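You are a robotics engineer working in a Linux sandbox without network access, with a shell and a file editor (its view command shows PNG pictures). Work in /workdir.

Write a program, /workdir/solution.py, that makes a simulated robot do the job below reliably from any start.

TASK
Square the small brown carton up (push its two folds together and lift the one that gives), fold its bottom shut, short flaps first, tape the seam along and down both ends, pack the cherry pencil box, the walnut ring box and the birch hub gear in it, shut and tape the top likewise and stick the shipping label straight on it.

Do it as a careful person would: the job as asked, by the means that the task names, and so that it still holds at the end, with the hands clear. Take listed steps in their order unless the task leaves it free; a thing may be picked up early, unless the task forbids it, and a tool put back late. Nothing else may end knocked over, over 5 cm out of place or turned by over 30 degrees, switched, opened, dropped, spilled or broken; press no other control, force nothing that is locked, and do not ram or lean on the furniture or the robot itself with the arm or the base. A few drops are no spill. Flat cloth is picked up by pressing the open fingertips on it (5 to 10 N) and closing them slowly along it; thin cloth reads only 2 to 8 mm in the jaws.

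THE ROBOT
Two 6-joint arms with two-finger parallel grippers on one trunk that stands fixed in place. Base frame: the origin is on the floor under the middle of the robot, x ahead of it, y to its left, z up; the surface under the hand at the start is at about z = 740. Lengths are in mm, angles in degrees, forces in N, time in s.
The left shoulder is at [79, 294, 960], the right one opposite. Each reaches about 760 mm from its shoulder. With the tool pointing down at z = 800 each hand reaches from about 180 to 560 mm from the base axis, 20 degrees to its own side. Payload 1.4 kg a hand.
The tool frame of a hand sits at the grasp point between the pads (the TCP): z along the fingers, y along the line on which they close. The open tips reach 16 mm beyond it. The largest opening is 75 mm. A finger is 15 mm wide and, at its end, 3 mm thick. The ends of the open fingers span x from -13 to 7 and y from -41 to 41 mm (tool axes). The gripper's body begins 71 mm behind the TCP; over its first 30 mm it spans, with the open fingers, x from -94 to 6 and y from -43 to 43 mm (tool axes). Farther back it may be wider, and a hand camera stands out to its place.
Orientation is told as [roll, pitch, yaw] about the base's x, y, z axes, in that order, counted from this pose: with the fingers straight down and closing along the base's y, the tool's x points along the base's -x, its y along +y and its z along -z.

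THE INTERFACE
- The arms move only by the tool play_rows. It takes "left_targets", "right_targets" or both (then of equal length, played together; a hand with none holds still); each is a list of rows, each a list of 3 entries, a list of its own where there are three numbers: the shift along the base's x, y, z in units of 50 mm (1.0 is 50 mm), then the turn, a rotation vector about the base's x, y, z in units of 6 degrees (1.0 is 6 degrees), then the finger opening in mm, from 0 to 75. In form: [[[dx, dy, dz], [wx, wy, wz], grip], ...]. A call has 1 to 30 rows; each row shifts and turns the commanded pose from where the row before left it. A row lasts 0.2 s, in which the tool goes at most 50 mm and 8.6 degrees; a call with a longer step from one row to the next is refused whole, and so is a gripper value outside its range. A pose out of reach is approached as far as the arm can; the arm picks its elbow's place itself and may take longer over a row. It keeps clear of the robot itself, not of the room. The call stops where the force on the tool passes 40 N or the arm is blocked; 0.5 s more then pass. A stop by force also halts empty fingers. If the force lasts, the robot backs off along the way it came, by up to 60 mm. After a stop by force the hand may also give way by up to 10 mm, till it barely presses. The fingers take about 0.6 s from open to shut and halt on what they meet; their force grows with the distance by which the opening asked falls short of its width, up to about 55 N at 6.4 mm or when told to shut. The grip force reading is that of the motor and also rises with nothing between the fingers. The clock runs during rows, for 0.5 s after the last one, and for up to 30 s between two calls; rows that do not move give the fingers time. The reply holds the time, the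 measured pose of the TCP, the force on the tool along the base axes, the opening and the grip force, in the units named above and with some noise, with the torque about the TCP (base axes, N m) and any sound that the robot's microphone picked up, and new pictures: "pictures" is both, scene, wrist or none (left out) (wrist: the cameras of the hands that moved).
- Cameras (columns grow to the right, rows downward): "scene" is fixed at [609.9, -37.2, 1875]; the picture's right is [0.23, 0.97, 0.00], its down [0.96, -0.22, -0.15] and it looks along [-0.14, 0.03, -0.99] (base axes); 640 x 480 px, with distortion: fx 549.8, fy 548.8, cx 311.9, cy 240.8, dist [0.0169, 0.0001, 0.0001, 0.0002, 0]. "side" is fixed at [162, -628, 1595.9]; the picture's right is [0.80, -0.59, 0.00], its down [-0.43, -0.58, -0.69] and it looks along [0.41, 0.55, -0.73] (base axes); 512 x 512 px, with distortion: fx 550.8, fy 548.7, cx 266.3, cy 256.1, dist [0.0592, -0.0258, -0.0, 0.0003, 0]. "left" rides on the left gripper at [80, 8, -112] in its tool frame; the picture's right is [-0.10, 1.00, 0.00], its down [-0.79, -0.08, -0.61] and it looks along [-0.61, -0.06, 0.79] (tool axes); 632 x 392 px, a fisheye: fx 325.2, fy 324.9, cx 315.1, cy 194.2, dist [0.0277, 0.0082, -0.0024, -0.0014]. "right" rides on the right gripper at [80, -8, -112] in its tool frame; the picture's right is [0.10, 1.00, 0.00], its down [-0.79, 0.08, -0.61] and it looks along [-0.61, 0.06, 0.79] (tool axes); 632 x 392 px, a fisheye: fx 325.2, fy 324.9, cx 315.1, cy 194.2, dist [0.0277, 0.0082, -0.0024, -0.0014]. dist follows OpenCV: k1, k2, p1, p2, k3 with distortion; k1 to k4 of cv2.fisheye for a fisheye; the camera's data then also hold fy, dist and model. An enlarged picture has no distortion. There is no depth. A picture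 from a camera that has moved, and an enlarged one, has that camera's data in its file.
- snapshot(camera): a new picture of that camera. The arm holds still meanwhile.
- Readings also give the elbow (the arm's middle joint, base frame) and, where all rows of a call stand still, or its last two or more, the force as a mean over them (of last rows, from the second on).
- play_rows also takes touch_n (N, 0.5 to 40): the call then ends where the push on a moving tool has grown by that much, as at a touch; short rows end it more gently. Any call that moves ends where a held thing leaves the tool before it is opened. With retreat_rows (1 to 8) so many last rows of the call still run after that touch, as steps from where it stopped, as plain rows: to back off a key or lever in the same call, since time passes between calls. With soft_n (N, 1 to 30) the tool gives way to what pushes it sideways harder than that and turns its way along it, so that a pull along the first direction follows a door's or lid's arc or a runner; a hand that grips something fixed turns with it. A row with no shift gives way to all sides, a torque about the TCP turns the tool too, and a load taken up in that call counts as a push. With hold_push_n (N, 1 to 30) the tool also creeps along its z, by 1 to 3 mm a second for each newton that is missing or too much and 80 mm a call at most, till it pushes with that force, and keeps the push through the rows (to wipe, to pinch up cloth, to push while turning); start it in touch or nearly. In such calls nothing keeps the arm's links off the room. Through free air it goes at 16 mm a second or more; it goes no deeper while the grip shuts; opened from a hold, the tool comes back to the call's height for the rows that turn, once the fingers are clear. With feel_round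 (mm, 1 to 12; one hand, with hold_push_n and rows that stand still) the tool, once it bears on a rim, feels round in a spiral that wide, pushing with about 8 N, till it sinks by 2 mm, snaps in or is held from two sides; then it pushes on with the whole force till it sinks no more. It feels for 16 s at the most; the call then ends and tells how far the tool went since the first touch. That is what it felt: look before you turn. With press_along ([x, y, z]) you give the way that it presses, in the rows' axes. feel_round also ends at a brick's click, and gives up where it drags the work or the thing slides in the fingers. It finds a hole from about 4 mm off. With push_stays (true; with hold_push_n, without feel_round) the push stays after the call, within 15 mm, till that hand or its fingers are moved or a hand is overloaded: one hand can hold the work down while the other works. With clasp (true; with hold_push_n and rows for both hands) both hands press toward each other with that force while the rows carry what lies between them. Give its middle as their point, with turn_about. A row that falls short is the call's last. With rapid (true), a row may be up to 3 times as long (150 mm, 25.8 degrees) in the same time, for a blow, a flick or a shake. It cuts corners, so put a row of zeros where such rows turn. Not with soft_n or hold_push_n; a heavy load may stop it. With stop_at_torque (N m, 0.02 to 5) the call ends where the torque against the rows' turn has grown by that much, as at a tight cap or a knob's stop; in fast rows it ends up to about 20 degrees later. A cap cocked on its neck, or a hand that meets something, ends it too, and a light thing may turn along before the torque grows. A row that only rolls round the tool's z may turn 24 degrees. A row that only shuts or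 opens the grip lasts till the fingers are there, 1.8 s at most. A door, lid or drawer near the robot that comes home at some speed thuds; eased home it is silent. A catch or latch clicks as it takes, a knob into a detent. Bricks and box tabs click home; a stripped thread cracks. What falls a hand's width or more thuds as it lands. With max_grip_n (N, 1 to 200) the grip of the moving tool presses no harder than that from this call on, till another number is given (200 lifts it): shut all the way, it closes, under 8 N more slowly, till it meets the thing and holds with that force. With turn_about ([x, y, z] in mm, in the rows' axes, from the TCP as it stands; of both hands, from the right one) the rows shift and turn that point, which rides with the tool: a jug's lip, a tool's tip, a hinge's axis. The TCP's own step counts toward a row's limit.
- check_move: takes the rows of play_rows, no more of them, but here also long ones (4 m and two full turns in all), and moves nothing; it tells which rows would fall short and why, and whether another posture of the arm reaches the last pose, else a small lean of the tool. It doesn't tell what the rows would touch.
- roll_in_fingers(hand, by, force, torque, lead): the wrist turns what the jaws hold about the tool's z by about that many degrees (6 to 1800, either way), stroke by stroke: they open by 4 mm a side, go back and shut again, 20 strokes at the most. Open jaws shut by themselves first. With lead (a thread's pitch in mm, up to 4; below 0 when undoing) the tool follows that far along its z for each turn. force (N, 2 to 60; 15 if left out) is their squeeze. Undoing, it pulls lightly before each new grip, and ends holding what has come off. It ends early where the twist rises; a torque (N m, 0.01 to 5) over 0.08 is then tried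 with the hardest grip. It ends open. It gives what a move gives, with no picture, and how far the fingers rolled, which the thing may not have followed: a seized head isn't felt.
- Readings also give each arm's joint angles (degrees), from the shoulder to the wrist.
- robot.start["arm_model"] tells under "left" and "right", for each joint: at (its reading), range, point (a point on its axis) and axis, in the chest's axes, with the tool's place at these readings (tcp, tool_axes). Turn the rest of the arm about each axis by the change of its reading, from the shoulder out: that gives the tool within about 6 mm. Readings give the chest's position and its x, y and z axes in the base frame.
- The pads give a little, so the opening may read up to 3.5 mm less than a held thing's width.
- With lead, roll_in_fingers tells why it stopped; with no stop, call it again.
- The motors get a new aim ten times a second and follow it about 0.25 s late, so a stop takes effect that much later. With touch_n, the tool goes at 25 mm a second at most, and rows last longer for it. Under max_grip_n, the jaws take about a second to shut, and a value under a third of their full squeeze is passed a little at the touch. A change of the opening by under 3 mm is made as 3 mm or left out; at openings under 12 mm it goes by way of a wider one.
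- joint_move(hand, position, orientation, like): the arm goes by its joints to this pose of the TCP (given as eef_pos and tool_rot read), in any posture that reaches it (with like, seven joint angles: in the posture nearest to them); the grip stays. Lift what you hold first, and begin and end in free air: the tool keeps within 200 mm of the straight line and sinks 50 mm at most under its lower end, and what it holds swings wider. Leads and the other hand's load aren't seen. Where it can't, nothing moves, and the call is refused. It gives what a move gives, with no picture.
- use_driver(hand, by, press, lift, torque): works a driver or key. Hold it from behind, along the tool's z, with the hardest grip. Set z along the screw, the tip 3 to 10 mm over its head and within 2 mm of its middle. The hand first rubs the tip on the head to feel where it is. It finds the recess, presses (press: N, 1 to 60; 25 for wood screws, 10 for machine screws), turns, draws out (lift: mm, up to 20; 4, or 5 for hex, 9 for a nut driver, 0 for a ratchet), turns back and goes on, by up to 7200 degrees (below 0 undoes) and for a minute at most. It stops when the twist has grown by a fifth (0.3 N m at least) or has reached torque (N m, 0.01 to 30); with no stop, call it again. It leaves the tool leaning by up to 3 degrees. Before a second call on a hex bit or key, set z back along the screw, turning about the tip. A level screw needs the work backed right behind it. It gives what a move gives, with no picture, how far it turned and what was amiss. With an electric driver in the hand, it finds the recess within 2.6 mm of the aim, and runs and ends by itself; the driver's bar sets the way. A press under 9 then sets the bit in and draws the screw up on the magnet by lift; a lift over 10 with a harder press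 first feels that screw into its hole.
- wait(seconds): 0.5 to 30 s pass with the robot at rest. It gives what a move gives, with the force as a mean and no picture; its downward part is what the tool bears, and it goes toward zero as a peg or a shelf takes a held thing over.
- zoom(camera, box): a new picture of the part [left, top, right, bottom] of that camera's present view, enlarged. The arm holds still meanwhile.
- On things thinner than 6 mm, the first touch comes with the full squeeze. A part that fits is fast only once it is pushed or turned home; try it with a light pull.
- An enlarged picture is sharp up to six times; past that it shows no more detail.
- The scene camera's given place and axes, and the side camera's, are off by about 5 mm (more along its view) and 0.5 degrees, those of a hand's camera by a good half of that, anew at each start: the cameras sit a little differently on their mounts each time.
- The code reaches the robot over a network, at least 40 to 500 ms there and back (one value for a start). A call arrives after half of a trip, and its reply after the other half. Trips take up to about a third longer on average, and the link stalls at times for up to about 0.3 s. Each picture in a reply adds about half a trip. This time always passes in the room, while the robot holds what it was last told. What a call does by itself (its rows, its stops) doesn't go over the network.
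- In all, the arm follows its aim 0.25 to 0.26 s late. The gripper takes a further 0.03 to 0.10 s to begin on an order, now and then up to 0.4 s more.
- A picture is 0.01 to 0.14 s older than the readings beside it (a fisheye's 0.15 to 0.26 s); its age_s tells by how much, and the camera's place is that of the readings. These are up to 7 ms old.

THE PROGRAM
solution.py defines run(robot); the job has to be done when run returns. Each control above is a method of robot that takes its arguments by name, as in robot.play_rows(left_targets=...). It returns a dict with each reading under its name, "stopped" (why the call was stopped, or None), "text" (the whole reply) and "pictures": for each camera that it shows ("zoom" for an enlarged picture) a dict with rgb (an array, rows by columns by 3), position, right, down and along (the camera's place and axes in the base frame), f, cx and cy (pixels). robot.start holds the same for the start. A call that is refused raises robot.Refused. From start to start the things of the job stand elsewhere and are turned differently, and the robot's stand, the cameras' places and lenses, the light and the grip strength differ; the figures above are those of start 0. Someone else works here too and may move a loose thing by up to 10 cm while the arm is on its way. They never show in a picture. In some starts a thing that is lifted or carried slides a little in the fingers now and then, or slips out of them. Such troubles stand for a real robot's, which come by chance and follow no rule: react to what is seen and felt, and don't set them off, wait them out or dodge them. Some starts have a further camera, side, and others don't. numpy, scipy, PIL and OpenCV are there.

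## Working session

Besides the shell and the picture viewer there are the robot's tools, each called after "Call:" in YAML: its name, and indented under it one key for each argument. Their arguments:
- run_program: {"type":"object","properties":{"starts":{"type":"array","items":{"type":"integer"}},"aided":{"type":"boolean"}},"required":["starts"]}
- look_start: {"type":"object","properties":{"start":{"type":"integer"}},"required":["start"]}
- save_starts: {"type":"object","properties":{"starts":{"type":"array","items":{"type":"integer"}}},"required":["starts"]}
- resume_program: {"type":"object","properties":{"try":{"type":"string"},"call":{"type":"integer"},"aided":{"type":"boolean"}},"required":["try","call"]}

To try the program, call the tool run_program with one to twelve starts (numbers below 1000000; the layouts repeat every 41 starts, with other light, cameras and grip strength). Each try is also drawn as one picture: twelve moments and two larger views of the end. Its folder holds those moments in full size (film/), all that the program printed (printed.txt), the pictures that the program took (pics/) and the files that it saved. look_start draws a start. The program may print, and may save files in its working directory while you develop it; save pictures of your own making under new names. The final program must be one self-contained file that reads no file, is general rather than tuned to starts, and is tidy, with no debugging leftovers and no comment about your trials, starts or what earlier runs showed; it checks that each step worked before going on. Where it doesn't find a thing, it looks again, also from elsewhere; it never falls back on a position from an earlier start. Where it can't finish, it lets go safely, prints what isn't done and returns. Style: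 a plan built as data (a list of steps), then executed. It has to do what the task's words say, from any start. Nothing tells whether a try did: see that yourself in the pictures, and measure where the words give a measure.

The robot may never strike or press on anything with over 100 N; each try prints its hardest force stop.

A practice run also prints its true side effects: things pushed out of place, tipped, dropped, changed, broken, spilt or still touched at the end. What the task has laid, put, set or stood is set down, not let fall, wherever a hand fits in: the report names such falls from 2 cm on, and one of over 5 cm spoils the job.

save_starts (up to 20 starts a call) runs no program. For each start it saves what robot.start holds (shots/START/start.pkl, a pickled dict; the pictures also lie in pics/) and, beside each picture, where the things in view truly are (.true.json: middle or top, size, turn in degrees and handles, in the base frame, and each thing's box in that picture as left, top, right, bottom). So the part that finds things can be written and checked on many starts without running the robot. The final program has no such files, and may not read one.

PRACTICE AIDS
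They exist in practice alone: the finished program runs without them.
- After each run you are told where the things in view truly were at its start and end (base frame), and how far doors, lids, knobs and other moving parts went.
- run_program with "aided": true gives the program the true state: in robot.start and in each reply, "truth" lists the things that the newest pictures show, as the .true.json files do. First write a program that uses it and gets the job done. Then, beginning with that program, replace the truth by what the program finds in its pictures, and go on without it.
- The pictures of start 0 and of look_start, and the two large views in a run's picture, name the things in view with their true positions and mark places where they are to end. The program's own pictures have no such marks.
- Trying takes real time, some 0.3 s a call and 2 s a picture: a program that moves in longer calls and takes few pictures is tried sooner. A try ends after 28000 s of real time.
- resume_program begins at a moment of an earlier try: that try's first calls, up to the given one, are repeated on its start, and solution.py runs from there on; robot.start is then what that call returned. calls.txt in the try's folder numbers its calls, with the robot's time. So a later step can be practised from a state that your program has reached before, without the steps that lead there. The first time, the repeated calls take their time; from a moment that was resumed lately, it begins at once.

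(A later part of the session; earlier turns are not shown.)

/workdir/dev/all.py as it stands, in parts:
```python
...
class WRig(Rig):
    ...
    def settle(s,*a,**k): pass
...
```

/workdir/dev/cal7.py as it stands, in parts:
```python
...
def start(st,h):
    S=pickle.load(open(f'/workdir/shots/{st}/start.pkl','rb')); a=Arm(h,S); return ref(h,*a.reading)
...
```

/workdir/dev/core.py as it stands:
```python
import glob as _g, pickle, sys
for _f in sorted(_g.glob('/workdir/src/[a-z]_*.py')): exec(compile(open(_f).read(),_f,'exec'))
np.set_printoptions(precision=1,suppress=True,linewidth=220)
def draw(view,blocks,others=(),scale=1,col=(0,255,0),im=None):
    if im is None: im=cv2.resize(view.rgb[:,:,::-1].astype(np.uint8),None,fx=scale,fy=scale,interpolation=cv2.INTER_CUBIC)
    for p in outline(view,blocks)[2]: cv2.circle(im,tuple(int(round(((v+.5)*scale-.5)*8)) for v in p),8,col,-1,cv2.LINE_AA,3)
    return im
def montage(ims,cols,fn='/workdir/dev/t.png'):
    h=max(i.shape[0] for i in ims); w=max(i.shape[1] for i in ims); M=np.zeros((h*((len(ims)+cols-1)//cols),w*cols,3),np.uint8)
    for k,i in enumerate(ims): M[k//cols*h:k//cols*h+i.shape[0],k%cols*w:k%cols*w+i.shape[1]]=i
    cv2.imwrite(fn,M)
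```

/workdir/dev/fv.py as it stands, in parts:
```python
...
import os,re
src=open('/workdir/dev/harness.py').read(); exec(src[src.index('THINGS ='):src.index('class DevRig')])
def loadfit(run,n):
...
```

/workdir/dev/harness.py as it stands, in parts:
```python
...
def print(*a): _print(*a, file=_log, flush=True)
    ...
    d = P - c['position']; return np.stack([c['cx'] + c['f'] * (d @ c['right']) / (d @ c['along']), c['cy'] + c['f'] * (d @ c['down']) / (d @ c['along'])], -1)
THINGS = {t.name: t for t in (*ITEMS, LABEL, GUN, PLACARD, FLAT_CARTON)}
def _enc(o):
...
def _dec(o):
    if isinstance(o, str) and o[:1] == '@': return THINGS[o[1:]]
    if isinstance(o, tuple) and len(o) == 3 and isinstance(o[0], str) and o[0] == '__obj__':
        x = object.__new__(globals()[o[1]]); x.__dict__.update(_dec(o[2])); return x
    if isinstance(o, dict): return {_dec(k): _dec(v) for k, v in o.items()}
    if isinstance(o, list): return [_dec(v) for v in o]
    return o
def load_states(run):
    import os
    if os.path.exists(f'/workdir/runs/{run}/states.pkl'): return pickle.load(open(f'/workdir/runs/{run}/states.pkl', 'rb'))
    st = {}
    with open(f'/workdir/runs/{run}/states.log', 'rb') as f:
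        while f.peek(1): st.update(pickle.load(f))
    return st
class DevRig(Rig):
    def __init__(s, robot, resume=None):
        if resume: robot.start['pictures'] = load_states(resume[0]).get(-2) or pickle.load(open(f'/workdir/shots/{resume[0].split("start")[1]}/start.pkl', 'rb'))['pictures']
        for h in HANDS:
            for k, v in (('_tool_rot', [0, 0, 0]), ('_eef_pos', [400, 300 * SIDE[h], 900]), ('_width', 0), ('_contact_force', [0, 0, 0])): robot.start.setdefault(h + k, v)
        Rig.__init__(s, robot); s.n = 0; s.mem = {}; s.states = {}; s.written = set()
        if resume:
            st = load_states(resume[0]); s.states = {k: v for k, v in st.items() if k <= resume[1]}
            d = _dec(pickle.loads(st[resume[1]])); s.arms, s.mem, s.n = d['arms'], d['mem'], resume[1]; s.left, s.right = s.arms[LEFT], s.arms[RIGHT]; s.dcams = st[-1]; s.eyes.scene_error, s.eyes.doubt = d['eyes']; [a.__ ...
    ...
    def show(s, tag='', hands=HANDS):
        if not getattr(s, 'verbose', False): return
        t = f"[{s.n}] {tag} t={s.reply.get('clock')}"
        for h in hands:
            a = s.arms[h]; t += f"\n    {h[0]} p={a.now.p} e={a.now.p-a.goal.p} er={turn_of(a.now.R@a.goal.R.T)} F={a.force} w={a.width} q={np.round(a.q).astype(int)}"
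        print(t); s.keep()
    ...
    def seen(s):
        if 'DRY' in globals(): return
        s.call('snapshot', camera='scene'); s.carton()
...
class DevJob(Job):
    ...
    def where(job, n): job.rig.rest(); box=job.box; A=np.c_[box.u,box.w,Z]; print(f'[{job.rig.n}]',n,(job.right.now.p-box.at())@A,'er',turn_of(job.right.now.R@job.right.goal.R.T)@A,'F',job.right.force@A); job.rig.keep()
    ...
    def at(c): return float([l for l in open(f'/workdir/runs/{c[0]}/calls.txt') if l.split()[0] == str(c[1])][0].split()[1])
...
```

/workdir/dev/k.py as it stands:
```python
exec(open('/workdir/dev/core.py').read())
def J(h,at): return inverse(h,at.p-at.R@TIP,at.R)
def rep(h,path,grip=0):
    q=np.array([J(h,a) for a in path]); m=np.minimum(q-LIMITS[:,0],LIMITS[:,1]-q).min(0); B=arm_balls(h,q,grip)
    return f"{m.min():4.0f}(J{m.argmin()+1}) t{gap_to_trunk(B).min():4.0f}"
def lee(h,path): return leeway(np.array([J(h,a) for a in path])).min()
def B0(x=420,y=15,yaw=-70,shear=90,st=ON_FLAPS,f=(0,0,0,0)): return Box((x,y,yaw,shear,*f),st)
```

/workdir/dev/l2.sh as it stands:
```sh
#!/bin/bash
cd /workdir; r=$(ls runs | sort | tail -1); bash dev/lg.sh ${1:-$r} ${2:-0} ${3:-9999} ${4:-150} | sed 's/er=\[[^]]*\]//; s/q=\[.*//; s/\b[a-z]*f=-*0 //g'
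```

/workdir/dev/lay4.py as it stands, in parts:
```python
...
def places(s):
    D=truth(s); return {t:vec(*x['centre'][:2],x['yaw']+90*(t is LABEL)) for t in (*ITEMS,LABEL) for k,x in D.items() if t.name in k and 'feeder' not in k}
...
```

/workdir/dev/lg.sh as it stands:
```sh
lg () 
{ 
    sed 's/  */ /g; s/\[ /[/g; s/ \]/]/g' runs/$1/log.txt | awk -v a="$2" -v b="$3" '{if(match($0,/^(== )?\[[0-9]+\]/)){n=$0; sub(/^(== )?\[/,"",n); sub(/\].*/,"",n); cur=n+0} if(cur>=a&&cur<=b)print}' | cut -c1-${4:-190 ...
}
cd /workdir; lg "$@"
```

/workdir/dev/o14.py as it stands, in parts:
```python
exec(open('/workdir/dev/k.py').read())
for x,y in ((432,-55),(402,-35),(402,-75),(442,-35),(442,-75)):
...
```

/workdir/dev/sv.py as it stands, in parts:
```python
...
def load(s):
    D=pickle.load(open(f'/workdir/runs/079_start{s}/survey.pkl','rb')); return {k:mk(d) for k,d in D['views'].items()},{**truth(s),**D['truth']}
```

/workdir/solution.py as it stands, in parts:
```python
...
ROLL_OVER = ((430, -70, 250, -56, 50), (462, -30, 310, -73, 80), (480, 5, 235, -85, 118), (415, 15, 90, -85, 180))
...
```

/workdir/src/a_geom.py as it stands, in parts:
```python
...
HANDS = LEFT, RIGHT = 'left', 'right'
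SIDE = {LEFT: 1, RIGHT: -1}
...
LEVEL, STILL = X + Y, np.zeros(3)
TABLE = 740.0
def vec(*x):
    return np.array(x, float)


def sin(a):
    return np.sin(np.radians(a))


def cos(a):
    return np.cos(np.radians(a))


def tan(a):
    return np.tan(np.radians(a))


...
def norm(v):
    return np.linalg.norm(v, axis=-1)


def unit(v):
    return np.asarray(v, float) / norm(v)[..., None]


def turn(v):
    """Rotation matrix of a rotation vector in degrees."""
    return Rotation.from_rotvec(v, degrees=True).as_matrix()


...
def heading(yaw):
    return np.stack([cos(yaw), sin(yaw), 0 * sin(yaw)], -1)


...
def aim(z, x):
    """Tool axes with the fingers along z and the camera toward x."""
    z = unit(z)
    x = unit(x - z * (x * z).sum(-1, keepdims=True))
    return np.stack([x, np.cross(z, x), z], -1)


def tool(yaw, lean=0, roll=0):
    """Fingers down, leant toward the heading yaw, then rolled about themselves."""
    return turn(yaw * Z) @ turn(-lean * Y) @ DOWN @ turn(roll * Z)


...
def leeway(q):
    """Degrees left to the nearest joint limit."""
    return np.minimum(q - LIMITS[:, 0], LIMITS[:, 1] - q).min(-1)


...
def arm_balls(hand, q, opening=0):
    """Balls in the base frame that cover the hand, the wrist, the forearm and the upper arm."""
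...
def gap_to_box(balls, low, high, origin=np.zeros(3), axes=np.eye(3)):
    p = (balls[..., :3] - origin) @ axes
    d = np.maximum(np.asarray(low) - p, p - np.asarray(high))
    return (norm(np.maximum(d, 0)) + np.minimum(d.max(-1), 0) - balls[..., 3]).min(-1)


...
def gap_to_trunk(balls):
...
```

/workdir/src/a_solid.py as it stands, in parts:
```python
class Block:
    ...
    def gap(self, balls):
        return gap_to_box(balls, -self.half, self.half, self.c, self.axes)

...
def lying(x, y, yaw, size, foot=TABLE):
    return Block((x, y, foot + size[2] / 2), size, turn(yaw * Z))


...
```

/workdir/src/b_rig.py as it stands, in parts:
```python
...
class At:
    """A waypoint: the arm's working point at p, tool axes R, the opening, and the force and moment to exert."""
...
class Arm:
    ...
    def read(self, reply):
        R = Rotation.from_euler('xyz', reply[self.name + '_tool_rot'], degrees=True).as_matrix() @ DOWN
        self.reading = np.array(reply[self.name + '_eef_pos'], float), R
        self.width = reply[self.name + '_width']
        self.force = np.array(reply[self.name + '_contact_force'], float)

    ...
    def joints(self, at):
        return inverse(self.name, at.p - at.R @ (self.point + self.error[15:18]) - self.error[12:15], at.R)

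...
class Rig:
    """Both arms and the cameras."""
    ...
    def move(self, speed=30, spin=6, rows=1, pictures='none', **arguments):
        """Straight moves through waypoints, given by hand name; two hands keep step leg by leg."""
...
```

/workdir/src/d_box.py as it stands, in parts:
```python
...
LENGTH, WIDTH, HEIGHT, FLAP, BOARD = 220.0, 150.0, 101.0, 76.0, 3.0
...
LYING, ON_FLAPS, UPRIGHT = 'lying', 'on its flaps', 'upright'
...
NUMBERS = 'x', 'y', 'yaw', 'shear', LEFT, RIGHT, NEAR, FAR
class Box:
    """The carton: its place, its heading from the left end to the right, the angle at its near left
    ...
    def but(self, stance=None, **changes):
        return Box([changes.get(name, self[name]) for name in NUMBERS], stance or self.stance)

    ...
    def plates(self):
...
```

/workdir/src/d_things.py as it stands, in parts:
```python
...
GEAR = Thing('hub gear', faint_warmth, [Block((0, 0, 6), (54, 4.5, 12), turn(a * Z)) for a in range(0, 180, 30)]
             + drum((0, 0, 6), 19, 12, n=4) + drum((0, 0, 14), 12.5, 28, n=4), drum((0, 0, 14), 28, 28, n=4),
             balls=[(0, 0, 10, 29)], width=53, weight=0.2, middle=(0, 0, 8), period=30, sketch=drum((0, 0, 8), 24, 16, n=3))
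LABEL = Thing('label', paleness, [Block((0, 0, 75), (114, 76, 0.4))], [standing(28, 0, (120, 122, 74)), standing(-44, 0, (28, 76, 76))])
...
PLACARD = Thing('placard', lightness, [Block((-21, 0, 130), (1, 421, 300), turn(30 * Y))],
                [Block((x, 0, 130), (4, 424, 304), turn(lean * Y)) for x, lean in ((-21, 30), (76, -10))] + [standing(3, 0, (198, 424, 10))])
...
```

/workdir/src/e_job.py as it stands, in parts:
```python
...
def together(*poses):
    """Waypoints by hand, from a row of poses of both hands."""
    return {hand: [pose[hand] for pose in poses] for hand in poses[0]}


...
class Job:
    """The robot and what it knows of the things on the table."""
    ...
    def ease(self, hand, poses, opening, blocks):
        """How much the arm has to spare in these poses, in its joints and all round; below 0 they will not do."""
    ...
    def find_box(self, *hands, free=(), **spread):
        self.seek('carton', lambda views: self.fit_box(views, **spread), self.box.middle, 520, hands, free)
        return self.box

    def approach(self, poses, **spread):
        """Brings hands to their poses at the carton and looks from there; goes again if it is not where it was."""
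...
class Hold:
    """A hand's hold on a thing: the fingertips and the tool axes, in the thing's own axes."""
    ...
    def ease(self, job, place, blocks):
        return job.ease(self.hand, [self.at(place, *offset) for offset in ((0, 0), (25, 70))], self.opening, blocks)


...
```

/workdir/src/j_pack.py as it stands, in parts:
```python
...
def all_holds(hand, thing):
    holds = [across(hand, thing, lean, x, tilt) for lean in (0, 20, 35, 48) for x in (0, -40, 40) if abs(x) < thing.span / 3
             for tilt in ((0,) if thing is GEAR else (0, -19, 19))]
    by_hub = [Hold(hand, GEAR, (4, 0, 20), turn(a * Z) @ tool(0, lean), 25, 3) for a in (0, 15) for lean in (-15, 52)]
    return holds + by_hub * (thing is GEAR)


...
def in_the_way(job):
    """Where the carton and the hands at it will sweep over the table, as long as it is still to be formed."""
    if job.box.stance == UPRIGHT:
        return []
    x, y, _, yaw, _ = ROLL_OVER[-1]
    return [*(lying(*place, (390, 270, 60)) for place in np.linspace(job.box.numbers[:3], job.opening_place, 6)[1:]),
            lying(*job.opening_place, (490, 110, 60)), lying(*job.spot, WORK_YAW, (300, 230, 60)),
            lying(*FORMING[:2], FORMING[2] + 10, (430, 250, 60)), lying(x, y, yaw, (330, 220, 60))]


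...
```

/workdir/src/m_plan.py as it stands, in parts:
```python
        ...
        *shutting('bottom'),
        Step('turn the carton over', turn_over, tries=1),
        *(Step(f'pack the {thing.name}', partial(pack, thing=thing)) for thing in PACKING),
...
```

```bash
cd /workdir; cat > dev/st.py <<'E'
# load a logged state offline: job = state(run, call)
exec(open('/workdir/dev/k.py').read())
_h=open('/workdir/dev/harness.py').read(); exec(_h[_h.index('THINGS ='):_h.index('class DevRig')])
class FR: Refused=RuntimeError
def state(run,n):
    st=load_states(run); n=max(k for k in st if k<=n); d=_dec(pickle.loads(st[n])); FR.start=pickle.load(open(f'/workdir/shots/0/start.pkl','rb'))
    r=Rig(FR); r.arms=d['arms']; r.left,r.right=r.arms[LEFT],r.arms[RIGHT]; j=Job(r); j.__dict__.update(d['mem'].get('job',{})); return j
E
cat > /tmp/a.py <<'E'
exec(open('/workdir/dev/st.py').read())
j=state('082_start35',66); print({t.name:p for t,p in j.places.items()}, j.right.error)
blocks=j.blocks(GEAR)
for lean in (44,48,52,55):
  for a in range(0,50,8):
    h=Hold(RIGHT,GEAR,(4,0,20),tool(0,lean),25,3); pl=np.r_[j.places[GEAR][:2],a]
    q=np.array([j.right.joints(h.at(pl,*o)) for o in ((0,0),(25,70))]); B=arm_balls(RIGHT,q,55)
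    print(lean,a,round(h.ease(j,pl,blocks)),q[0].round(),'room',[round(min(b.gap(B).min() for b in bl)) for bl in (PLACARD.blocks(j.places[PLACARD]),j.box.plates(),LABEL.blocks(j.places[LABEL]))],round((B[:,4:,2]-B[:,4:,3]).min()-TABLE))
E
python3 /tmp/a.py | awk 'NR==1||NR%2==0'; python3 - <<'E'
import pickle,numpy as np
L=pickle.load(open('/workdir/dev/lay.pkl','rb'))
for n in ('hub gear','ring box','pencil box'):
    print(n,sorted([(int(min(np.hypot(l[n][0]-60,l[n][1]-s) for s in (300,-300))),k) for k,l in (L.items() if isinstance(L,dict) else enumerate(L))])[::-1][:8])
E
```

```text
{'placard': array([853.7, -83.2,   1.5]), 'tape gun': array([ 579. , -555.6,    9.8]), 'label': array([ 693.9, -388.5,   -5.4]), 'ring box': array([484.2, 338.4,  15.8]), 'hub gear': array([694.3, -42.2,  31.7]), 'pencil box': array([380., 320., -60.])} [-0.3 -0.5  0.4  0.8  1.3  0.5 -0.   0.   0.   0.   0.1  0.   5.4  4.8 -2.7 -1.4  1.8 -4.1 -0.1 -0.3 -0. ]
44 0 -19 [ 25.  88.  10.  40. 107.  19.] room [73, 30, 220] 50
44 16 -11 [23. 86. 18. 31. 95.  5.] room [54, 18, 212] 36
44 32 -16 [20. 89. 13. 35. 82. -9.] room [48, 16, 196] 38
44 48 -21 [ 18.  88.   8.  44.  70. -23.] room [65, 35, 152] 61
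48 8 9 [ 24.  78.  38.  17. 102.  11.] room [58, 15, 217] 25
48 24 13 [21. 76. 42. 14. 88. -2.] room [50, 13, 205] 25
48 40 4 [ 19.  80.  33.  21.  74. -15.] room [43, 12, 174] 25
52 0 -1 [ 26.  76.  44.  11. 110.  17.] room [61, 4, 223] 14
52 16 -4 [23. 73. 52.  4. 95.  4.] room [54, 3, 211] 14
52 32 -6 [20. 73. 50.  5. 80. -8.] room [46, 2, 189] 14
52 48 -6 [ 17.  79.  37.  16.  66. -20.] room [40, 2, 142] 14
55 8 -20 [ 25.  72.  55.  -1. 104.  10.] room [58, -5, 216] 5
55 24 -22 [21. 71. 58. -4. 88. -2.] room [50, -6, 199] 5
55 40 -23 [ 18.  73.  52.   2.  72. -13.] room [43, -6, 169] 5
hub gear [(689, 35), (638, 14), (625, 10), (602, 27), (592, 18), (591, 37), (570, 7), (567, 21)]
ring box [(541, 4), (538, 27), (528, 18), (512, 14), (491, 16), (488, 17), (487, 36), (480, 34)]
pencil box [(616, 6), (588, 39), (588, 36), (521, 10), (504, 32), (504, 13), (486, 18), (480, 8)]
```

```bash
cd /workdir; sed -i 's/for a in (0, 15) for lean in (-15, 52)\]/for a in (0, 15) for lean in (-15, 46, 49, 52)]/' src/j_pack.py; bash dev/l2.sh 082_start36 479 520 200 | cut -c1-170 | head -50
```

```text
[479] fit True [437.6 -48.5 -38.8 89.9 90 89.9 90 89.8] d=[6.1 2.9 2.9 -0.3] cnt=[[224, 192]] |s|=0.4 err [-1.4 -0.1 0.5] 0.2
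 C [391.0, -108.0, 866.0] yaw -39.0 tilt 90 bbf=90 fbf=90 lbf=90 rbf=90 bw=90 lw=90 rw=90
== [479] 13 turn the carton over t=None
[485] fit True [436.9 -48.2 -38.7 89.3 90 89.9 90.2 89.3] d=[-0.7 0.3 0.1 -0.7] cnt=[[231, 211], [49, 43], [53, 43]] |s|=1.9 err [-2.7 0.7 0.5] 0.3
 C [391.0, -108.0, 866.0] yaw -39.0 tilt 90 bbf=90 fbf=90 lbf=90 rbf=90 ltf=-1 bw=90 lw=90 rw=90
[494] clasp t=771.0
 l p=[345.2 27.5 851.1] e=[-0.7 0.9 -0.9]  F=[-7.1 4.4 1.3] w=70.4 
 r p=[528.3 -122.1 854.7] e=[1.8 -0.3 2.7]  F=[4.6 -6.1 1.9] w=0.0 
 C [390.0, -105.0, 866.0] yaw -39.0 tilt 90 bbf=90 fbf=90 lbf=90 rbf=90 ltf=-1 bw=90 lw=90 rw=90
[496] up t=775.3
 l p=[367.8 28 984.7] e=[1.9 2.9 -5.3]  F=[-4.5 6.8 3.1] w=70.4 
 r p=[496.9 -168.9 988.7] e=[2 -2.7 -1.3]  F=[9.4 -6.9 -0.2] w=0.0 
 C [486.0, -33.0, 958.0] yaw -57.0 tilt 84 bbf=90 fbf=90 lbf=90 rbf=90 ltf=-1 bw=90 lw=90 rw=90
[498] roll t=777.9
 l p=[427.6 80 1042.1] e=[-1.1 1 -7.9]  F=[-6.3 7.3 -0.3] w=70.4 
 r p=[498.8 -142.9 1052.7] e=[2.9 -2 2.7]  F=[2.8 -8.3 -2.2] w=0.0 
 C [500.0, -18.0, 988.0] yaw -73.0 tilt 52 bbf=90 fbf=90 lbf=90 rbf=90 ltf=-1 bw=90 lw=90 rw=90
[500] roll t=780.7
 l p=[466.4 121.9 969.8] e=[-3.5 1.3 -5.2]  F=[-4.9 7.7 0.1] w=70.4 
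 r p=[493.3 -112.5 981.4] e=[3.2 -2 6.4]  F=[1.1 -9.4 2.4] w=0.0 
 C [476.0, 4.0, 902.0] yaw -85.0 tilt 14 bbf=90 fbf=90 lbf=90 rbf=90 ltf=-1 bw=90 lw=90 rw=90
[502] roll t=784.9
 l p=[405.1 132.2 832.2] e=[0.4 -0.5 2.2]  F=[-3.8 7.9 1.4] w=70.4 
 r p=[423.4 -101.6 829] e=[-1.7 -1.1 -1]  F=[0.8 -8.9 1.8] w=0.0 
 C [399.0, 12.0, 750.0] yaw -84.0 tilt 9 bbf=90 fbf=90 lbf=90 rbf=90 ltf=3 bw=90 lw=90 rw=90
[504] down t=786.7
 l p=[405.9 134 804.9] e=[1.2 1.4 -0.1]  F=[-0.2 9.3 2] w=70.4 
 r p=[432.9 -99.9 815.6] e=[7.8 0.7 10.6]  F=[0.2 -9.5 5.5] w=0.0 
 C [394.0, 12.0, 742.0] yaw -84.0 tilt 0 bbf=90 fbf=90 lbf=90 rbf=90 ltf=4 bw=90 lw=90 rw=90
[511] fit False [415 15 -85 90 0 0 0 0] d=[0 0 0 0] cnt=[[265, 95], [162, 94], [81, 3]] |s|=3.1 err [97.2 9.7 51.5] -1.0
 C [394.0, 12.0, 742.0] yaw -84.0 tilt 0 bbf=90 fbf=90 lbf=90 rbf=90 ltf=2 bw=90 lw=90 rw=90
[515] fit False [415 15 -85 90 0 0 0 0] d=[0 0 0 0] cnt=[[131, 34], [273, 136]] |s|=2.8 err [97.2 9.7 51.5] -1.0
 C [394.0, 12.0, 742.0] yaw -84.0 tilt 0 bbf=90 fbf=90 lbf=90 rbf=90 ltf=2 bw=90 lw=90 rw=90
[519] fit False [415 15 -85 90 0 0 0 0] d=[0 0 0 0] cnt=[[122, 53], [271, 134]] |s|=3.3 err [97.2 9.7 51.5] -1.0
 C [394.0, 12.0, 742.0] yaw -84.0 tilt 0 bbf=90 fbf=90 lbf=90 rbf=90 ltf=2 bw=90 lw=90 rw=90
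```

```bash
cd /workdir; bash dev/l2.sh 082_start18 300 400 200 | cut -c1-170 | head -70; ls runs/082_start36/film runs/082_start36/*.png | head -30
```

```text
[301] fit True [437.2 -54.6 -38 87.1 90 89.9 89.9 90.1] d=[1.5 3.4 0.1 -1] cnt=[[240, 215]] |s|=0.5 err [-4.9 -0.5 0.5] 0.0
 C [392.0, -112.0, 866.0] yaw -38.0 tilt 90 bbf=90 fbf=90 lbf=91 rbf=90 ftf=1 rtf=1 lw=88 rw=88
== [301] 13 turn the carton over t=None
[307] fit True [437.5 -54.7 -38.1 87.6 90 89.9 90.1 89.9] d=[0.3 -0.1 -0.1 0.5] cnt=[[184, 165], [59, 54], [49, 41]] |s|=1.9 err [-4.2 -0.9 0.5] -0.1
 C [392.0, -112.0, 866.0] yaw -38.0 tilt 90 bbf=90 fbf=90 lbf=91 rbf=90 ltf=-1 rtf=1 bw=92 lw=88 rw=88
[315] clasp t=586.0
 l p=[346.1 23.5 849.4] e=[-1.8 1.7 -2.6]  F=[-8.2 6.3 2] w=70.0 
 r p=[526.8 -131.8 850.5] e=[1.1 -1.8 -1.5]  F=[8.6 -5.7 -2.7] w=0.0 
 C [391.0, -111.0, 866.0] yaw -38.0 tilt 90 bbf=90 fbf=90 lbf=91 rbf=90 ftf=1 ltf=-1 rtf=1 bw=92 lw=88 rw=88
[317] up t=590.7
 l p=[368.9 27.7 983.1] e=[3.1 2.6 -6.9]  F=[-4.3 7.3 1.5] w=70.0 
 r p=[496 -169 988.1] e=[1.2 -2.9 -1.9]  F=[7.8 -8.1 -0.3] w=0.0 
 C [503.0, -30.0, 965.0] yaw -63.0 tilt 114 fbf=90 lbf=90 rbf=90 ftf=1 ltf=16 rtf=1 bw=92 lw=88 rw=88
[319] roll t=593.8
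 l p=[426.8 79.1 1039.9] e=[-1.9 0.2 -10.1]  F=[-6.7 7.9 -0.9] w=70.0 
 r p=[499.1 -142 1052.3] e=[3.2 -1.1 2.3]  F=[2.9 -8.2 -1.7] w=0.0 
 C [520.0, -18.0, 985.0] yaw -72.0 tilt 83 bbf=90 lbf=90 rbf=90 ftf=1 ltf=15 rtf=1 bw=92 lw=88 rw=88
[321] roll t=597.1
 l p=[465.6 119.9 970.7] e=[-4.3 -0.7 -4.3]  F=[-5.6 7.5 0.2] w=70.0 
 r p=[493.7 -113.5 976.4] e=[3.5 -2.9 1.4]  F=[1.9 -9.2 1.7] w=0.0 
 C [493.0, -1.0, 888.0] yaw -78.0 tilt 45 bbf=90 lbf=90 rbf=90 ftf=1 ltf=13 rtf=1 bw=92 lw=88 rw=88
[323] roll t=602.0
 l p=[437 110.6 909.6] e=[32.3 -22.1 79.6]  F=[-4.9 7.7 16.1] w=70.3 
 r p=[444 -68.9 869.2] e=[18.9 31.7 39.2]  F=[2.4 -2.1 6.4] w=0.0 
 C [489.0, 24.0, 792.0] yaw -79.0 tilt 90 bbf=90 fbf=90 rbf=90 ftf=-8 ltf=14 rtf=60 bw=92 lw=88 rw=88
[325] down t=604.2
 l p=[440.3 112.3 907.2] e=[35.6 -20.4 102.2]  F=[-2.8 7.8 21.1] w=70.3 
 r p=[441.1 -66.5 845] e=[16 34 40]  F=[1.1 -1.3 6.1] w=0.0 
 C [489.0, 24.0, 792.0] yaw -79.0 tilt 90 bbf=90 fbf=90 rbf=90 ftf=-12 ltf=14 rtf=94 bw=92 lw=88 rw=88
[332] fit True [412.6 -32.4 -75 91.3 1.1 -0 -0.1 -0.4] d=[-2.4 -47.4 10 1.3] cnt=[[245, 166], [79, 69], [84, 69]] |s|=3.5 err [-3 -4.9 0.5] 0.0
 C [489.0, -6.0, 793.0] yaw -75.0 tilt 90 bbf=90 fbf=90 rbf=90 ftf=-1 ltf=5 rtf=98 bw=92 lw=88 rw=88
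== [332] 14 pack the hub gear t=None
[336] hub gear True [636.9 196.7 351.3] d=[-4.8 4.7 0.2] cnt=[[0, 0], [36, 36]] |s|=0.1 true [643.0, 196.0, 754.0] 112.0
[346] hub gear True [638 197.2 351] d=[1.1 0.5 -0.3] cnt=[[0, 0], [59, 58]] |s|=0.3 true [643.0, 196.0, 754.0] 112.0
[349] grip t=639.7
 l p=[643.5 197.2 745.4] e=[1.5 0.6 0.3]  F=[-8.4 0.9 0.3] w=53.9 
[354] fit True [411.8 -31.5 -75 90.9 2.1 -0 0.6 -0.5] d=[-0.8 0.9 -0 -0.4] cnt=[[148, 123], [23, 10]] |s|=0.8 err [-3.6 -3.6 1.5] -0.0
 C [489.0, -7.0, 792.0] yaw -75.0 tilt 90 bbf=90 fbf=90 lbf=90 rbf=90 ftf=-1 ltf=5 rtf=90 bw=92 rw=88
[359] in 110 t=657.5
 l p=[457.5 -96.9 866.9] e=[-1.3 1.7 -1.9]  F=[0.8 -0.8 1.5] w=53.9 
 C [489.0, -7.0, 792.0] yaw -75.0 tilt 90 bbf=90 fbf=90 lbf=90 rbf=90 ftf=-1 ltf=5 rtf=89 bw=92 rw=88
[362] in 55 t=661.8
 l p=[465.5 -113.9 843.4] e=[6.7 -15.2 29.7]  F=[-1.9 2.2 8.7] w=53.9 
 C [492.0, -17.0, 811.0] yaw -75.0 tilt 89 bbf=90 fbf=90 lbf=90 rbf=90 ftf=-1 ltf=5 rtf=117 bw=92 rw=88
[364] down t=664.9
 l p=[476.1 -131.5 822.9] e=[17.4 -32.9 63.1]  F=[-4.9 5 14.6] w=53.9 
 C [499.0, -33.0, 829.0] yaw -75.0 tilt 89 bbf=90 fbf=90 lbf=90 rbf=90 ftf=-1 rtf=150 bw=92 lw=88 rw=88
Could not pack the hub gear: the hub gear does not reach the bottom of the carton.
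[382] fit True [427.5 -69.7 -72.6 91.4 2.5 -0 0.8 -0.6] d=[15.7 -38.2 2.4 0.4] cnt=[[240, 171]] |s|=0.2 err [-4 -4.1 0.5] -0.6
 C [504.0, -41.0, 793.0] yaw -72.0 tilt 90 bbf=90 rbf=90 ftf=-1 ltf=3 rtf=89 bw=92 lw=88 rw=88
[386] hub gear True [634.3 192 350.8] d=[-3.7 -5.2 -0.2] cnt=[[0, 0], [35, 35]] |s|=0.2 true [641.0, 195.0, 754.0] 112.0
[394] hub gear True [634.4 192.3 350.5] d=[0.1 0.3 -0.3] cnt=[[0, 0], [59, 59]] |s|=0.3 true [641.0, 195.0, 754.0] 112.0
[397] grip t=721.8
 l p=[638.8 191.3 745.2] e=[0.4 -0.4 0.2]  F=[3 0.1 -0.7] w=53.9 
runs/082_start36/film.png
runs/082_start36/v432_wall.png
runs/082_start36/v440_top.png
runs/082_start36/v448_end.png
runs/082_start36/v454_left.png
runs/082_start36/v458_down.png

runs/082_start36/film:
00_0s.png
01_52s.png
02_109s.png
03_177s.png
04_274s.png
05_426s.png
06_557s.png
07_591s.png
08_644s.png
09_721s.png
10_778s.png
11_824s.png
```

```bash
cd /workdir; cat > dev/o16.py <<'E'
exec(open('/workdir/dev/k.py').read())
def piv(h,x,y,yaw,height,phi,toward,cam,out=0):
    u,w=heading(yaw),heading(yaw+90); inw=SIDE[h]*u
    d=sin(phi)*w-cos(phi)*Z; z=unit(d+tan(toward)*inw); side=-cos(phi)*w-sin(phi)*Z
    R=aim(z,side)@turn(cam*Z)
    return At(vec(x,y,TABLE+height)-(113+3+out)*inw,R,0,STILL)
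def score(h,path,swing):
    q=np.array([J(h,a) for a,_ in path]); B=arm_balls(h,q,0); le=leeway(q).min()
    if le<0: return le,le,0,0,0
    g=99
    for b,(a,(x,y,yaw,ht,sw)) in zip(B,path):
        u=heading(yaw); p=b[2:,:3]-vec(x,y,TABLE+ht); al=np.abs(p@u)-113; p=np.delete(p,[],0); rad=norm(p-(p@u)[:,None]*u)-128
        keep=np.ones(len(p),bool); keep[:2]=False
        if sw: d=np.where((al>0)&(rad>0),np.hypot(al,rad),np.maximum(al,rad))-b[2:,3]
        else: d=gap_to_box(b[2:,None],(-113,-78,0),(113,78,180),vec(x,y,TABLE),turn(yaw*Z))
        g=min(g,d[keep].min())
    t=gap_to_trunk(B).min()-14; tb=(B[...,2]-B[...,3]).min()-TABLE
    return min(le,2*g,t,tb/2),le,g,t,tb
for h in HANDS:
  res=[]
  for toward in (35,45,55):
    for cam in range(-180,180,30):
      best={}
      for key,pl in (('start',[(432,-55,-39,84,0),(402,-75,-39,84,0),(442,-35,-39,84,0)]),('end',[(415,15,-85,84,0),(415,15,-85,170,1),(415,15,-85,130,1)])):
        best[key]=[round(score(h,[(piv(h,*p[:4],phi,toward,cam,o),p) for p in pl for o in (0,35)],0)[0]) for phi in range(-30,91,15)]
      both=np.minimum(best['start'],best['end'])
      res.append((both.max()+np.sort(best['end'])[-4],toward,cam,best))
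  res.sort(key=lambda r:-r[0])
  for r in res[:5]: print(h,r[1:3],r[3])
E
python3 dev/o16.py
```

```text
left (45, 0) {'start': [10, 15, 17, 5, -25, -58, -48, -41, -24], 'end': [1, 19, 30, 30, 30, 26, 16, -13, -45]}
left (45, 30) {'start': [18, 18, 1, -20, -44, -58, -49, -41, -20], 'end': [0, 19, 25, 25, 25, 23, 13, -18, -50]}
left (55, 0) {'start': [4, 8, 9, -13, -42, -55, -41, -3, -32], 'end': [6, 23, 33, 34, 34, 26, 12, -10, -38]}
left (35, 0) {'start': [16, 16, 16, 16, -11, -46, -43, -1, -62], 'end': [-4, 15, 16, 16, 16, 16, 13, -15, -51]}
left (55, -30) {'start': [-28, -18, -9, -1, -5, -39, -51, -13, -39], 'end': [8, 24, 33, 33, 33, 31, 19, -8, -34]}
right (35, 30) {'start': [-95, -91, -73, -49, -28, -14, 16, 10, -74], 'end': [-22, 4, 25, 25, 25, 25, 25, -2, -33]}
right (35, 0) {'start': [-94, -90, -71, -46, -23, -8, 16, 3, -62], 'end': [-32, 2, 16, 16, 16, 16, 16, -2, -35]}
right (35, 60) {'start': [-92, -89, -72, -49, -29, -17, -7, 10, -80], 'end': [-15, 7, 28, 34, 34, 34, 26, -5, -33]}
right (35, 90) {'start': [-91, -90, -67, -45, -26, -15, -7, 10, -82], 'end': [-11, 10, 23, 23, 23, 23, 19, -10, -35]}
right (45, -30) {'start': [-97, -89, -84, -62, -43, -27, -21, -41, -86], 'end': [-24, 4, 25, 25, 25, 25, 16, -4, -34]}
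```

```bash
cd /workdir; cat > src/i_turn.py <<'E'

# ----------------------------------------------------------------------------- turning the carton over

TURNING = 415, 15, -85                                  # where the carton is turned over and packed
PIVOT = 95.0                                            # from the taped bottom to the line about which it swings
TIP_CORNERS = vec(*itertools.product((-5.5, 5.5), (-1.5, 1.5), (-1.5,)))


def pivots(x, y, yaw, height, rolls, out=0, force=0):
    """A corner of each hand's shut fingertips on an end of the carton; the hands are rolled about the line between them."""
    u, w, poses = heading(yaw), heading(yaw + 90), {}
    for hand, roll, toward, twist in zip(HANDS, rolls, (45, 34), (0, 25)):
        inward = SIDE[hand] * u
        R = turn(roll * u) @ aim(tan(toward) * inward - Z, -w) @ turn(twist * Z)
        corner = max(TIP_CORNERS @ R.T, key=inward.dot)
        poses[hand] = At(vec(x, y, TABLE + height) - (LENGTH / 2 + BOARD + 2 + out) * inward - corner, R, 0, force * inward)
    return poses


def turn_over(job):
    """Lifts the carton between two fingertips near its open rim, so that its taped bottom swings down by its weight."""
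    def as_it_stands(up=0, **options):
        box = job.box
        return pivots(*box.at(0, 5)[:2], box.yaw, FLAP + HEIGHT + BOARD - PIVOT + up, (-3, 63), **options)

    job.approach(lambda box: as_it_stands(40, out=32), shear=2)
    job.move(10, **as_it_stands(out=15))
    job.rig.settle(*HANDS)
    job.move(5, **as_it_stands())
    job.move(rows=5, **as_it_stands(force=6.5)); job.rig.show('clasp'); job.rig.seen()
    place, low = job.box.numbers[:3], FLAP + HEIGHT + BOARD - PIVOT + 8
    job.move(10, 4, **together(as_it_stands(8, force=6.5), *(pivots(*(place + t * (TURNING - place)), low, rolls, force=6.5)
                                                            for t, rolls in ((0.5, (0, 50)), (1, (0, 15)))))); job.rig.show('there'); job.rig.seen()
    job.move(20, 5, **together(*(pivots(*TURNING, height, rolls, force=6.5) for height, rolls in ((150, (10, 20)), (160, (45, 48))))))
    job.rig.show('up'); job.rig.seen()
    job.move(spin=3, **together(*(pivots(*TURNING, 150, rolls, force=5.5) for rolls in ((25, 60), (45, 40), (25, 55), (35, 45)))))
    job.rig.show('hanging'); job.rig.seen()
    job.move(5, **pivots(*TURNING, PIVOT - 3, (30, 45), force=5.5)); job.rig.show('down'); job.rig.seen()
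    job.move(rows=5, **pivots(*TURNING, PIVOT, (30, 45)))
    job.move(10, **together(pivots(*TURNING, PIVOT + 3, (30, 45), 15), pivots(*TURNING, PIVOT + 20, (30, 45), 40)))
    job.box = Box((*TURNING, 90, 0, 0, 0, 0), UPRIGHT)
    job.find_box(*HANDS, free=HANDS, shear=3, left=5, right=5)
E
python3 - <<'E'
p='/workdir/src/j_pack.py'; s=open(p).read()
s=s.replace('''        return []
    x, y, _, yaw, _ = ROLL_OVER[-1]
''','''        return []
''').replace("lying(x, y, yaw, (330, 220, 60))","lying(*TURNING, (330, 220, 60))").replace('''    x, y, _, yaw, _ = ROLL_OVER[-1]
    box = job.box if job.box.stance == UPRIGHT else Box((x, y + 15, yaw, 90, 0, 0, 0, 0), UPRIGHT)''','''    box = job.box if job.box.stance == UPRIGHT else Box((*(TURNING + 15 * Y), 90, 0, 0, 0, 0), UPRIGHT)''')
open(p,'w').write(s)
E
grep -n ROLL_OVER src/*.py; sed -n 50,70p dev/all.py; time python3 dev/all.py 22 35 1 2 | cut -c1-420
```

```text
            for a in st.actions: j.rig.tag=getattr(a,'func',a).__name__; a(j)
    except Fault as e: err=f'FAULT {j.rig.tag}: {e}'
    finally: print=P_
    return f"{s:2d} {j.opening_place.astype(int).tolist()[:2]}{j.spot.astype(int).tolist()} {' '.join(m for k,m in enumerate(j.moves) if m[:4]!='tape' or all(x[:4]!='tape' for x in j.moves[:k]))} | "+' | '.join(k+' '+' '.join(f'{a}={b}' for a,b in v.items()) for k,v in j.rig.log.items())+' '+err
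if __name__=='__main__':
    import multiprocessing as mp
    with mp.get_context('fork').Pool(2) as p:
        for r in p.imap(dry,list(map(int,sys.argv[1:])) or range(40)): print(r,flush=True)
22 [435, -20][432, -55] ringL[400,280,0] tapeR[435,-466,32] |  
35 [435, -100][432, -55] pencL[380,320,-60] hubR[460,200,30] hubL[500,240,0] tapeR[545,-561,34] |  
 1 [410, 0][402, -60] hubL[420,320,0] tapeR[340,-459,26] |  
 2 [425, 40][437, -35] hubL[520,280,0] tapeR[462,-453,40] | open_flat r:labe=-8 | turn_over r:labe=-21 
real	0m15.301s
user	0m27.710s
sys	0m0.250s
```

```bash
cd /workdir; cat > src/i_turn.py <<'E'

# ----------------------------------------------------------------------------- turning the carton over

TURNING = 415, 15, -85                                  # where the carton is turned over and packed
PIVOT = 95.0                                            # from the taped bottom to the line about which it swings
TIP_CORNERS = vec(*itertools.product((-5.5, 5.5), (-1.5, 1.5), (-1.5,)))


def pivots(place, height, rolls, out=0, force=0):
    """A corner of each hand's shut fingertips on an end of the carton; the hands are rolled about the line between them."""
    u, w, poses = heading(place[2]), heading(place[2] + 90), {}
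    for hand, roll, toward, twist in zip(HANDS, rolls, (45, 34), (0, 25)):
        inward = SIDE[hand] * u
        R = turn(roll * u) @ aim(tan(toward) * inward - Z, -w) @ turn(twist * Z)
        corner = max(TIP_CORNERS @ R.T, key=inward.dot)
        poses[hand] = At(vec(*place[:2], TABLE + height) - (LENGTH / 2 + BOARD + 2 + out) * inward - corner, R, 0, force * inward)
    return poses


def clasp(job, height, rolls, aside=0):
    """Takes the carton between the fingertips, so far aside from the middle of its ends."""
    def place(box):
        return vec(*box.at(0, aside)[:2], box.yaw)

    held = place(job.approach(lambda box: pivots(place(box), height + 25, rolls, 32), shear=2))
    job.move(10, **pivots(held, height, rolls, 15))
    job.rig.settle(*HANDS)
    job.move(5, **pivots(held, height, rolls))
    job.move(rows=5, **pivots(held, height, rolls, force=6.5)); job.rig.show('clasp'); job.rig.seen()
    return held


def unclasp(job, height, rolls):
    job.move(5, **pivots(TURNING, height - 3, rolls, force=5.5)); job.rig.show('down'); job.rig.seen()
    job.move(rows=5, **pivots(TURNING, height, rolls))
    job.move(10, **together(pivots(TURNING, height + 3, rolls, 15), pivots(TURNING, height + 20, rolls, 35)))


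def bring_to_turning(job):
    if job.box.stance == ON_FLAPS and (np.abs(job.box.numbers[:3] - TURNING) > (25, 25, 8)).any():
        start = clasp(job, 120, (-3, 62))
        job.move(10, 4, **together(*(pivots(start + t * (TURNING - start), 131, rolls, force=6.5)
                                     for t, rolls in ((0, (-3, 62)), (0.5, (0, 50)), (1, (0, 35))))))
        job.rig.show('there'); job.rig.seen()
        unclasp(job, 120, (0, 35))
        job.box = job.box.but(**dict(zip(NUMBERS, TURNING)))


def turn_over(job):
    """Lifts the carton between two fingertips near its open rim, so that its taped bottom swings down by its weight."""
    if job.box.stance == UPRIGHT:
        return
    start = clasp(job, FLAP + HEIGHT + BOARD - PIVOT, (0, 12), 5)
    job.move(20, 5, **together(pivots(start, 150, (10, 20), force=6.5), pivots(TURNING, 160, (45, 48), force=6.5)))
    job.rig.show('up'); job.rig.seen()
    job.move(spin=3, **together(*(pivots(TURNING, 150, rolls, force=5.5) for rolls in ((25, 60), (45, 40), (25, 55), (35, 45)))))
    job.rig.show('hanging'); job.rig.seen()
    unclasp(job, PIVOT, (30, 45))
    job.box = Box((*TURNING, 90, 0, 0, 0, 0), UPRIGHT)
    job.find_box(*HANDS, free=HANDS, shear=3, left=5, right=5)
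E
sed -i "s/Step('turn the carton over', turn_over, tries=1)/Step('turn the carton over', bring_to_turning, turn_over, tries=1)/" src/m_plan.py; time python3 dev/all.py | awk -F'|' 'NF>2 || $2!~/^ *$/' | sed -E 's/ (ring|hub|penc|tape)[a-z ]?[LR]\[[^]]*\]//g' | cut -c1-260
```

```text
 2 [425, 40][437, -35] | open_flat r:labe=-8 
 4 [435, -100][432, -55] | make_room l:wall=6 
 5 [430, -40][432, -55] | make_room l:wall=8 | pack l:wall=8 
 6 [435, -100][432, -55] | make_room l:wall=5 | pack l:wall=7 
12 [420, -100][422, -55] | turn_gun r:labe=-9 | return_gun r:labe=-9 | stick_label r:tape=-3 
13 [430, -50][432, -55]  | make_room lJ4=-23 FAULT make_room: reach
15 [440, 30][432, -55] | turn_gun r:labe=-13 | return_gun r:labe=-13 
16 [435, -70][432, -55] | turn_gun r:labe=1 | return_gun r:labe=1 
18 [435, 40][432, -55] | turn_gun r:labe=5 | return_gun r:labe=5 
20 [435, -40][432, -55] | make_room l:penc=8 
21 [435, -100][432, -55] | return_gun rtrunk=10 
24 [435, 0][432, -55] | pack l:penc=8 
25 [410, -10][402, -55] | stand_on_flaps C:plac=6 | return_gun rtrunk=-47 
27 [435, -70][432, -55] | make_room l:ring=7 l:penc=8 
29 [430, 40][417, -35] | open_flat r:labe=7 
33 [410, 40][402, -55] | make_room l:wall=6 | stand_on_flaps C:penc=8 | turn_gun r:labe=-11 | return_gun r:labe=-11 | stick_label r:tape=8 
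34 [435, -10][432, -55] | return_gun rtrunk=9 
real	2m30.846s
user	4m53.906s
sys	0m1.257s
```

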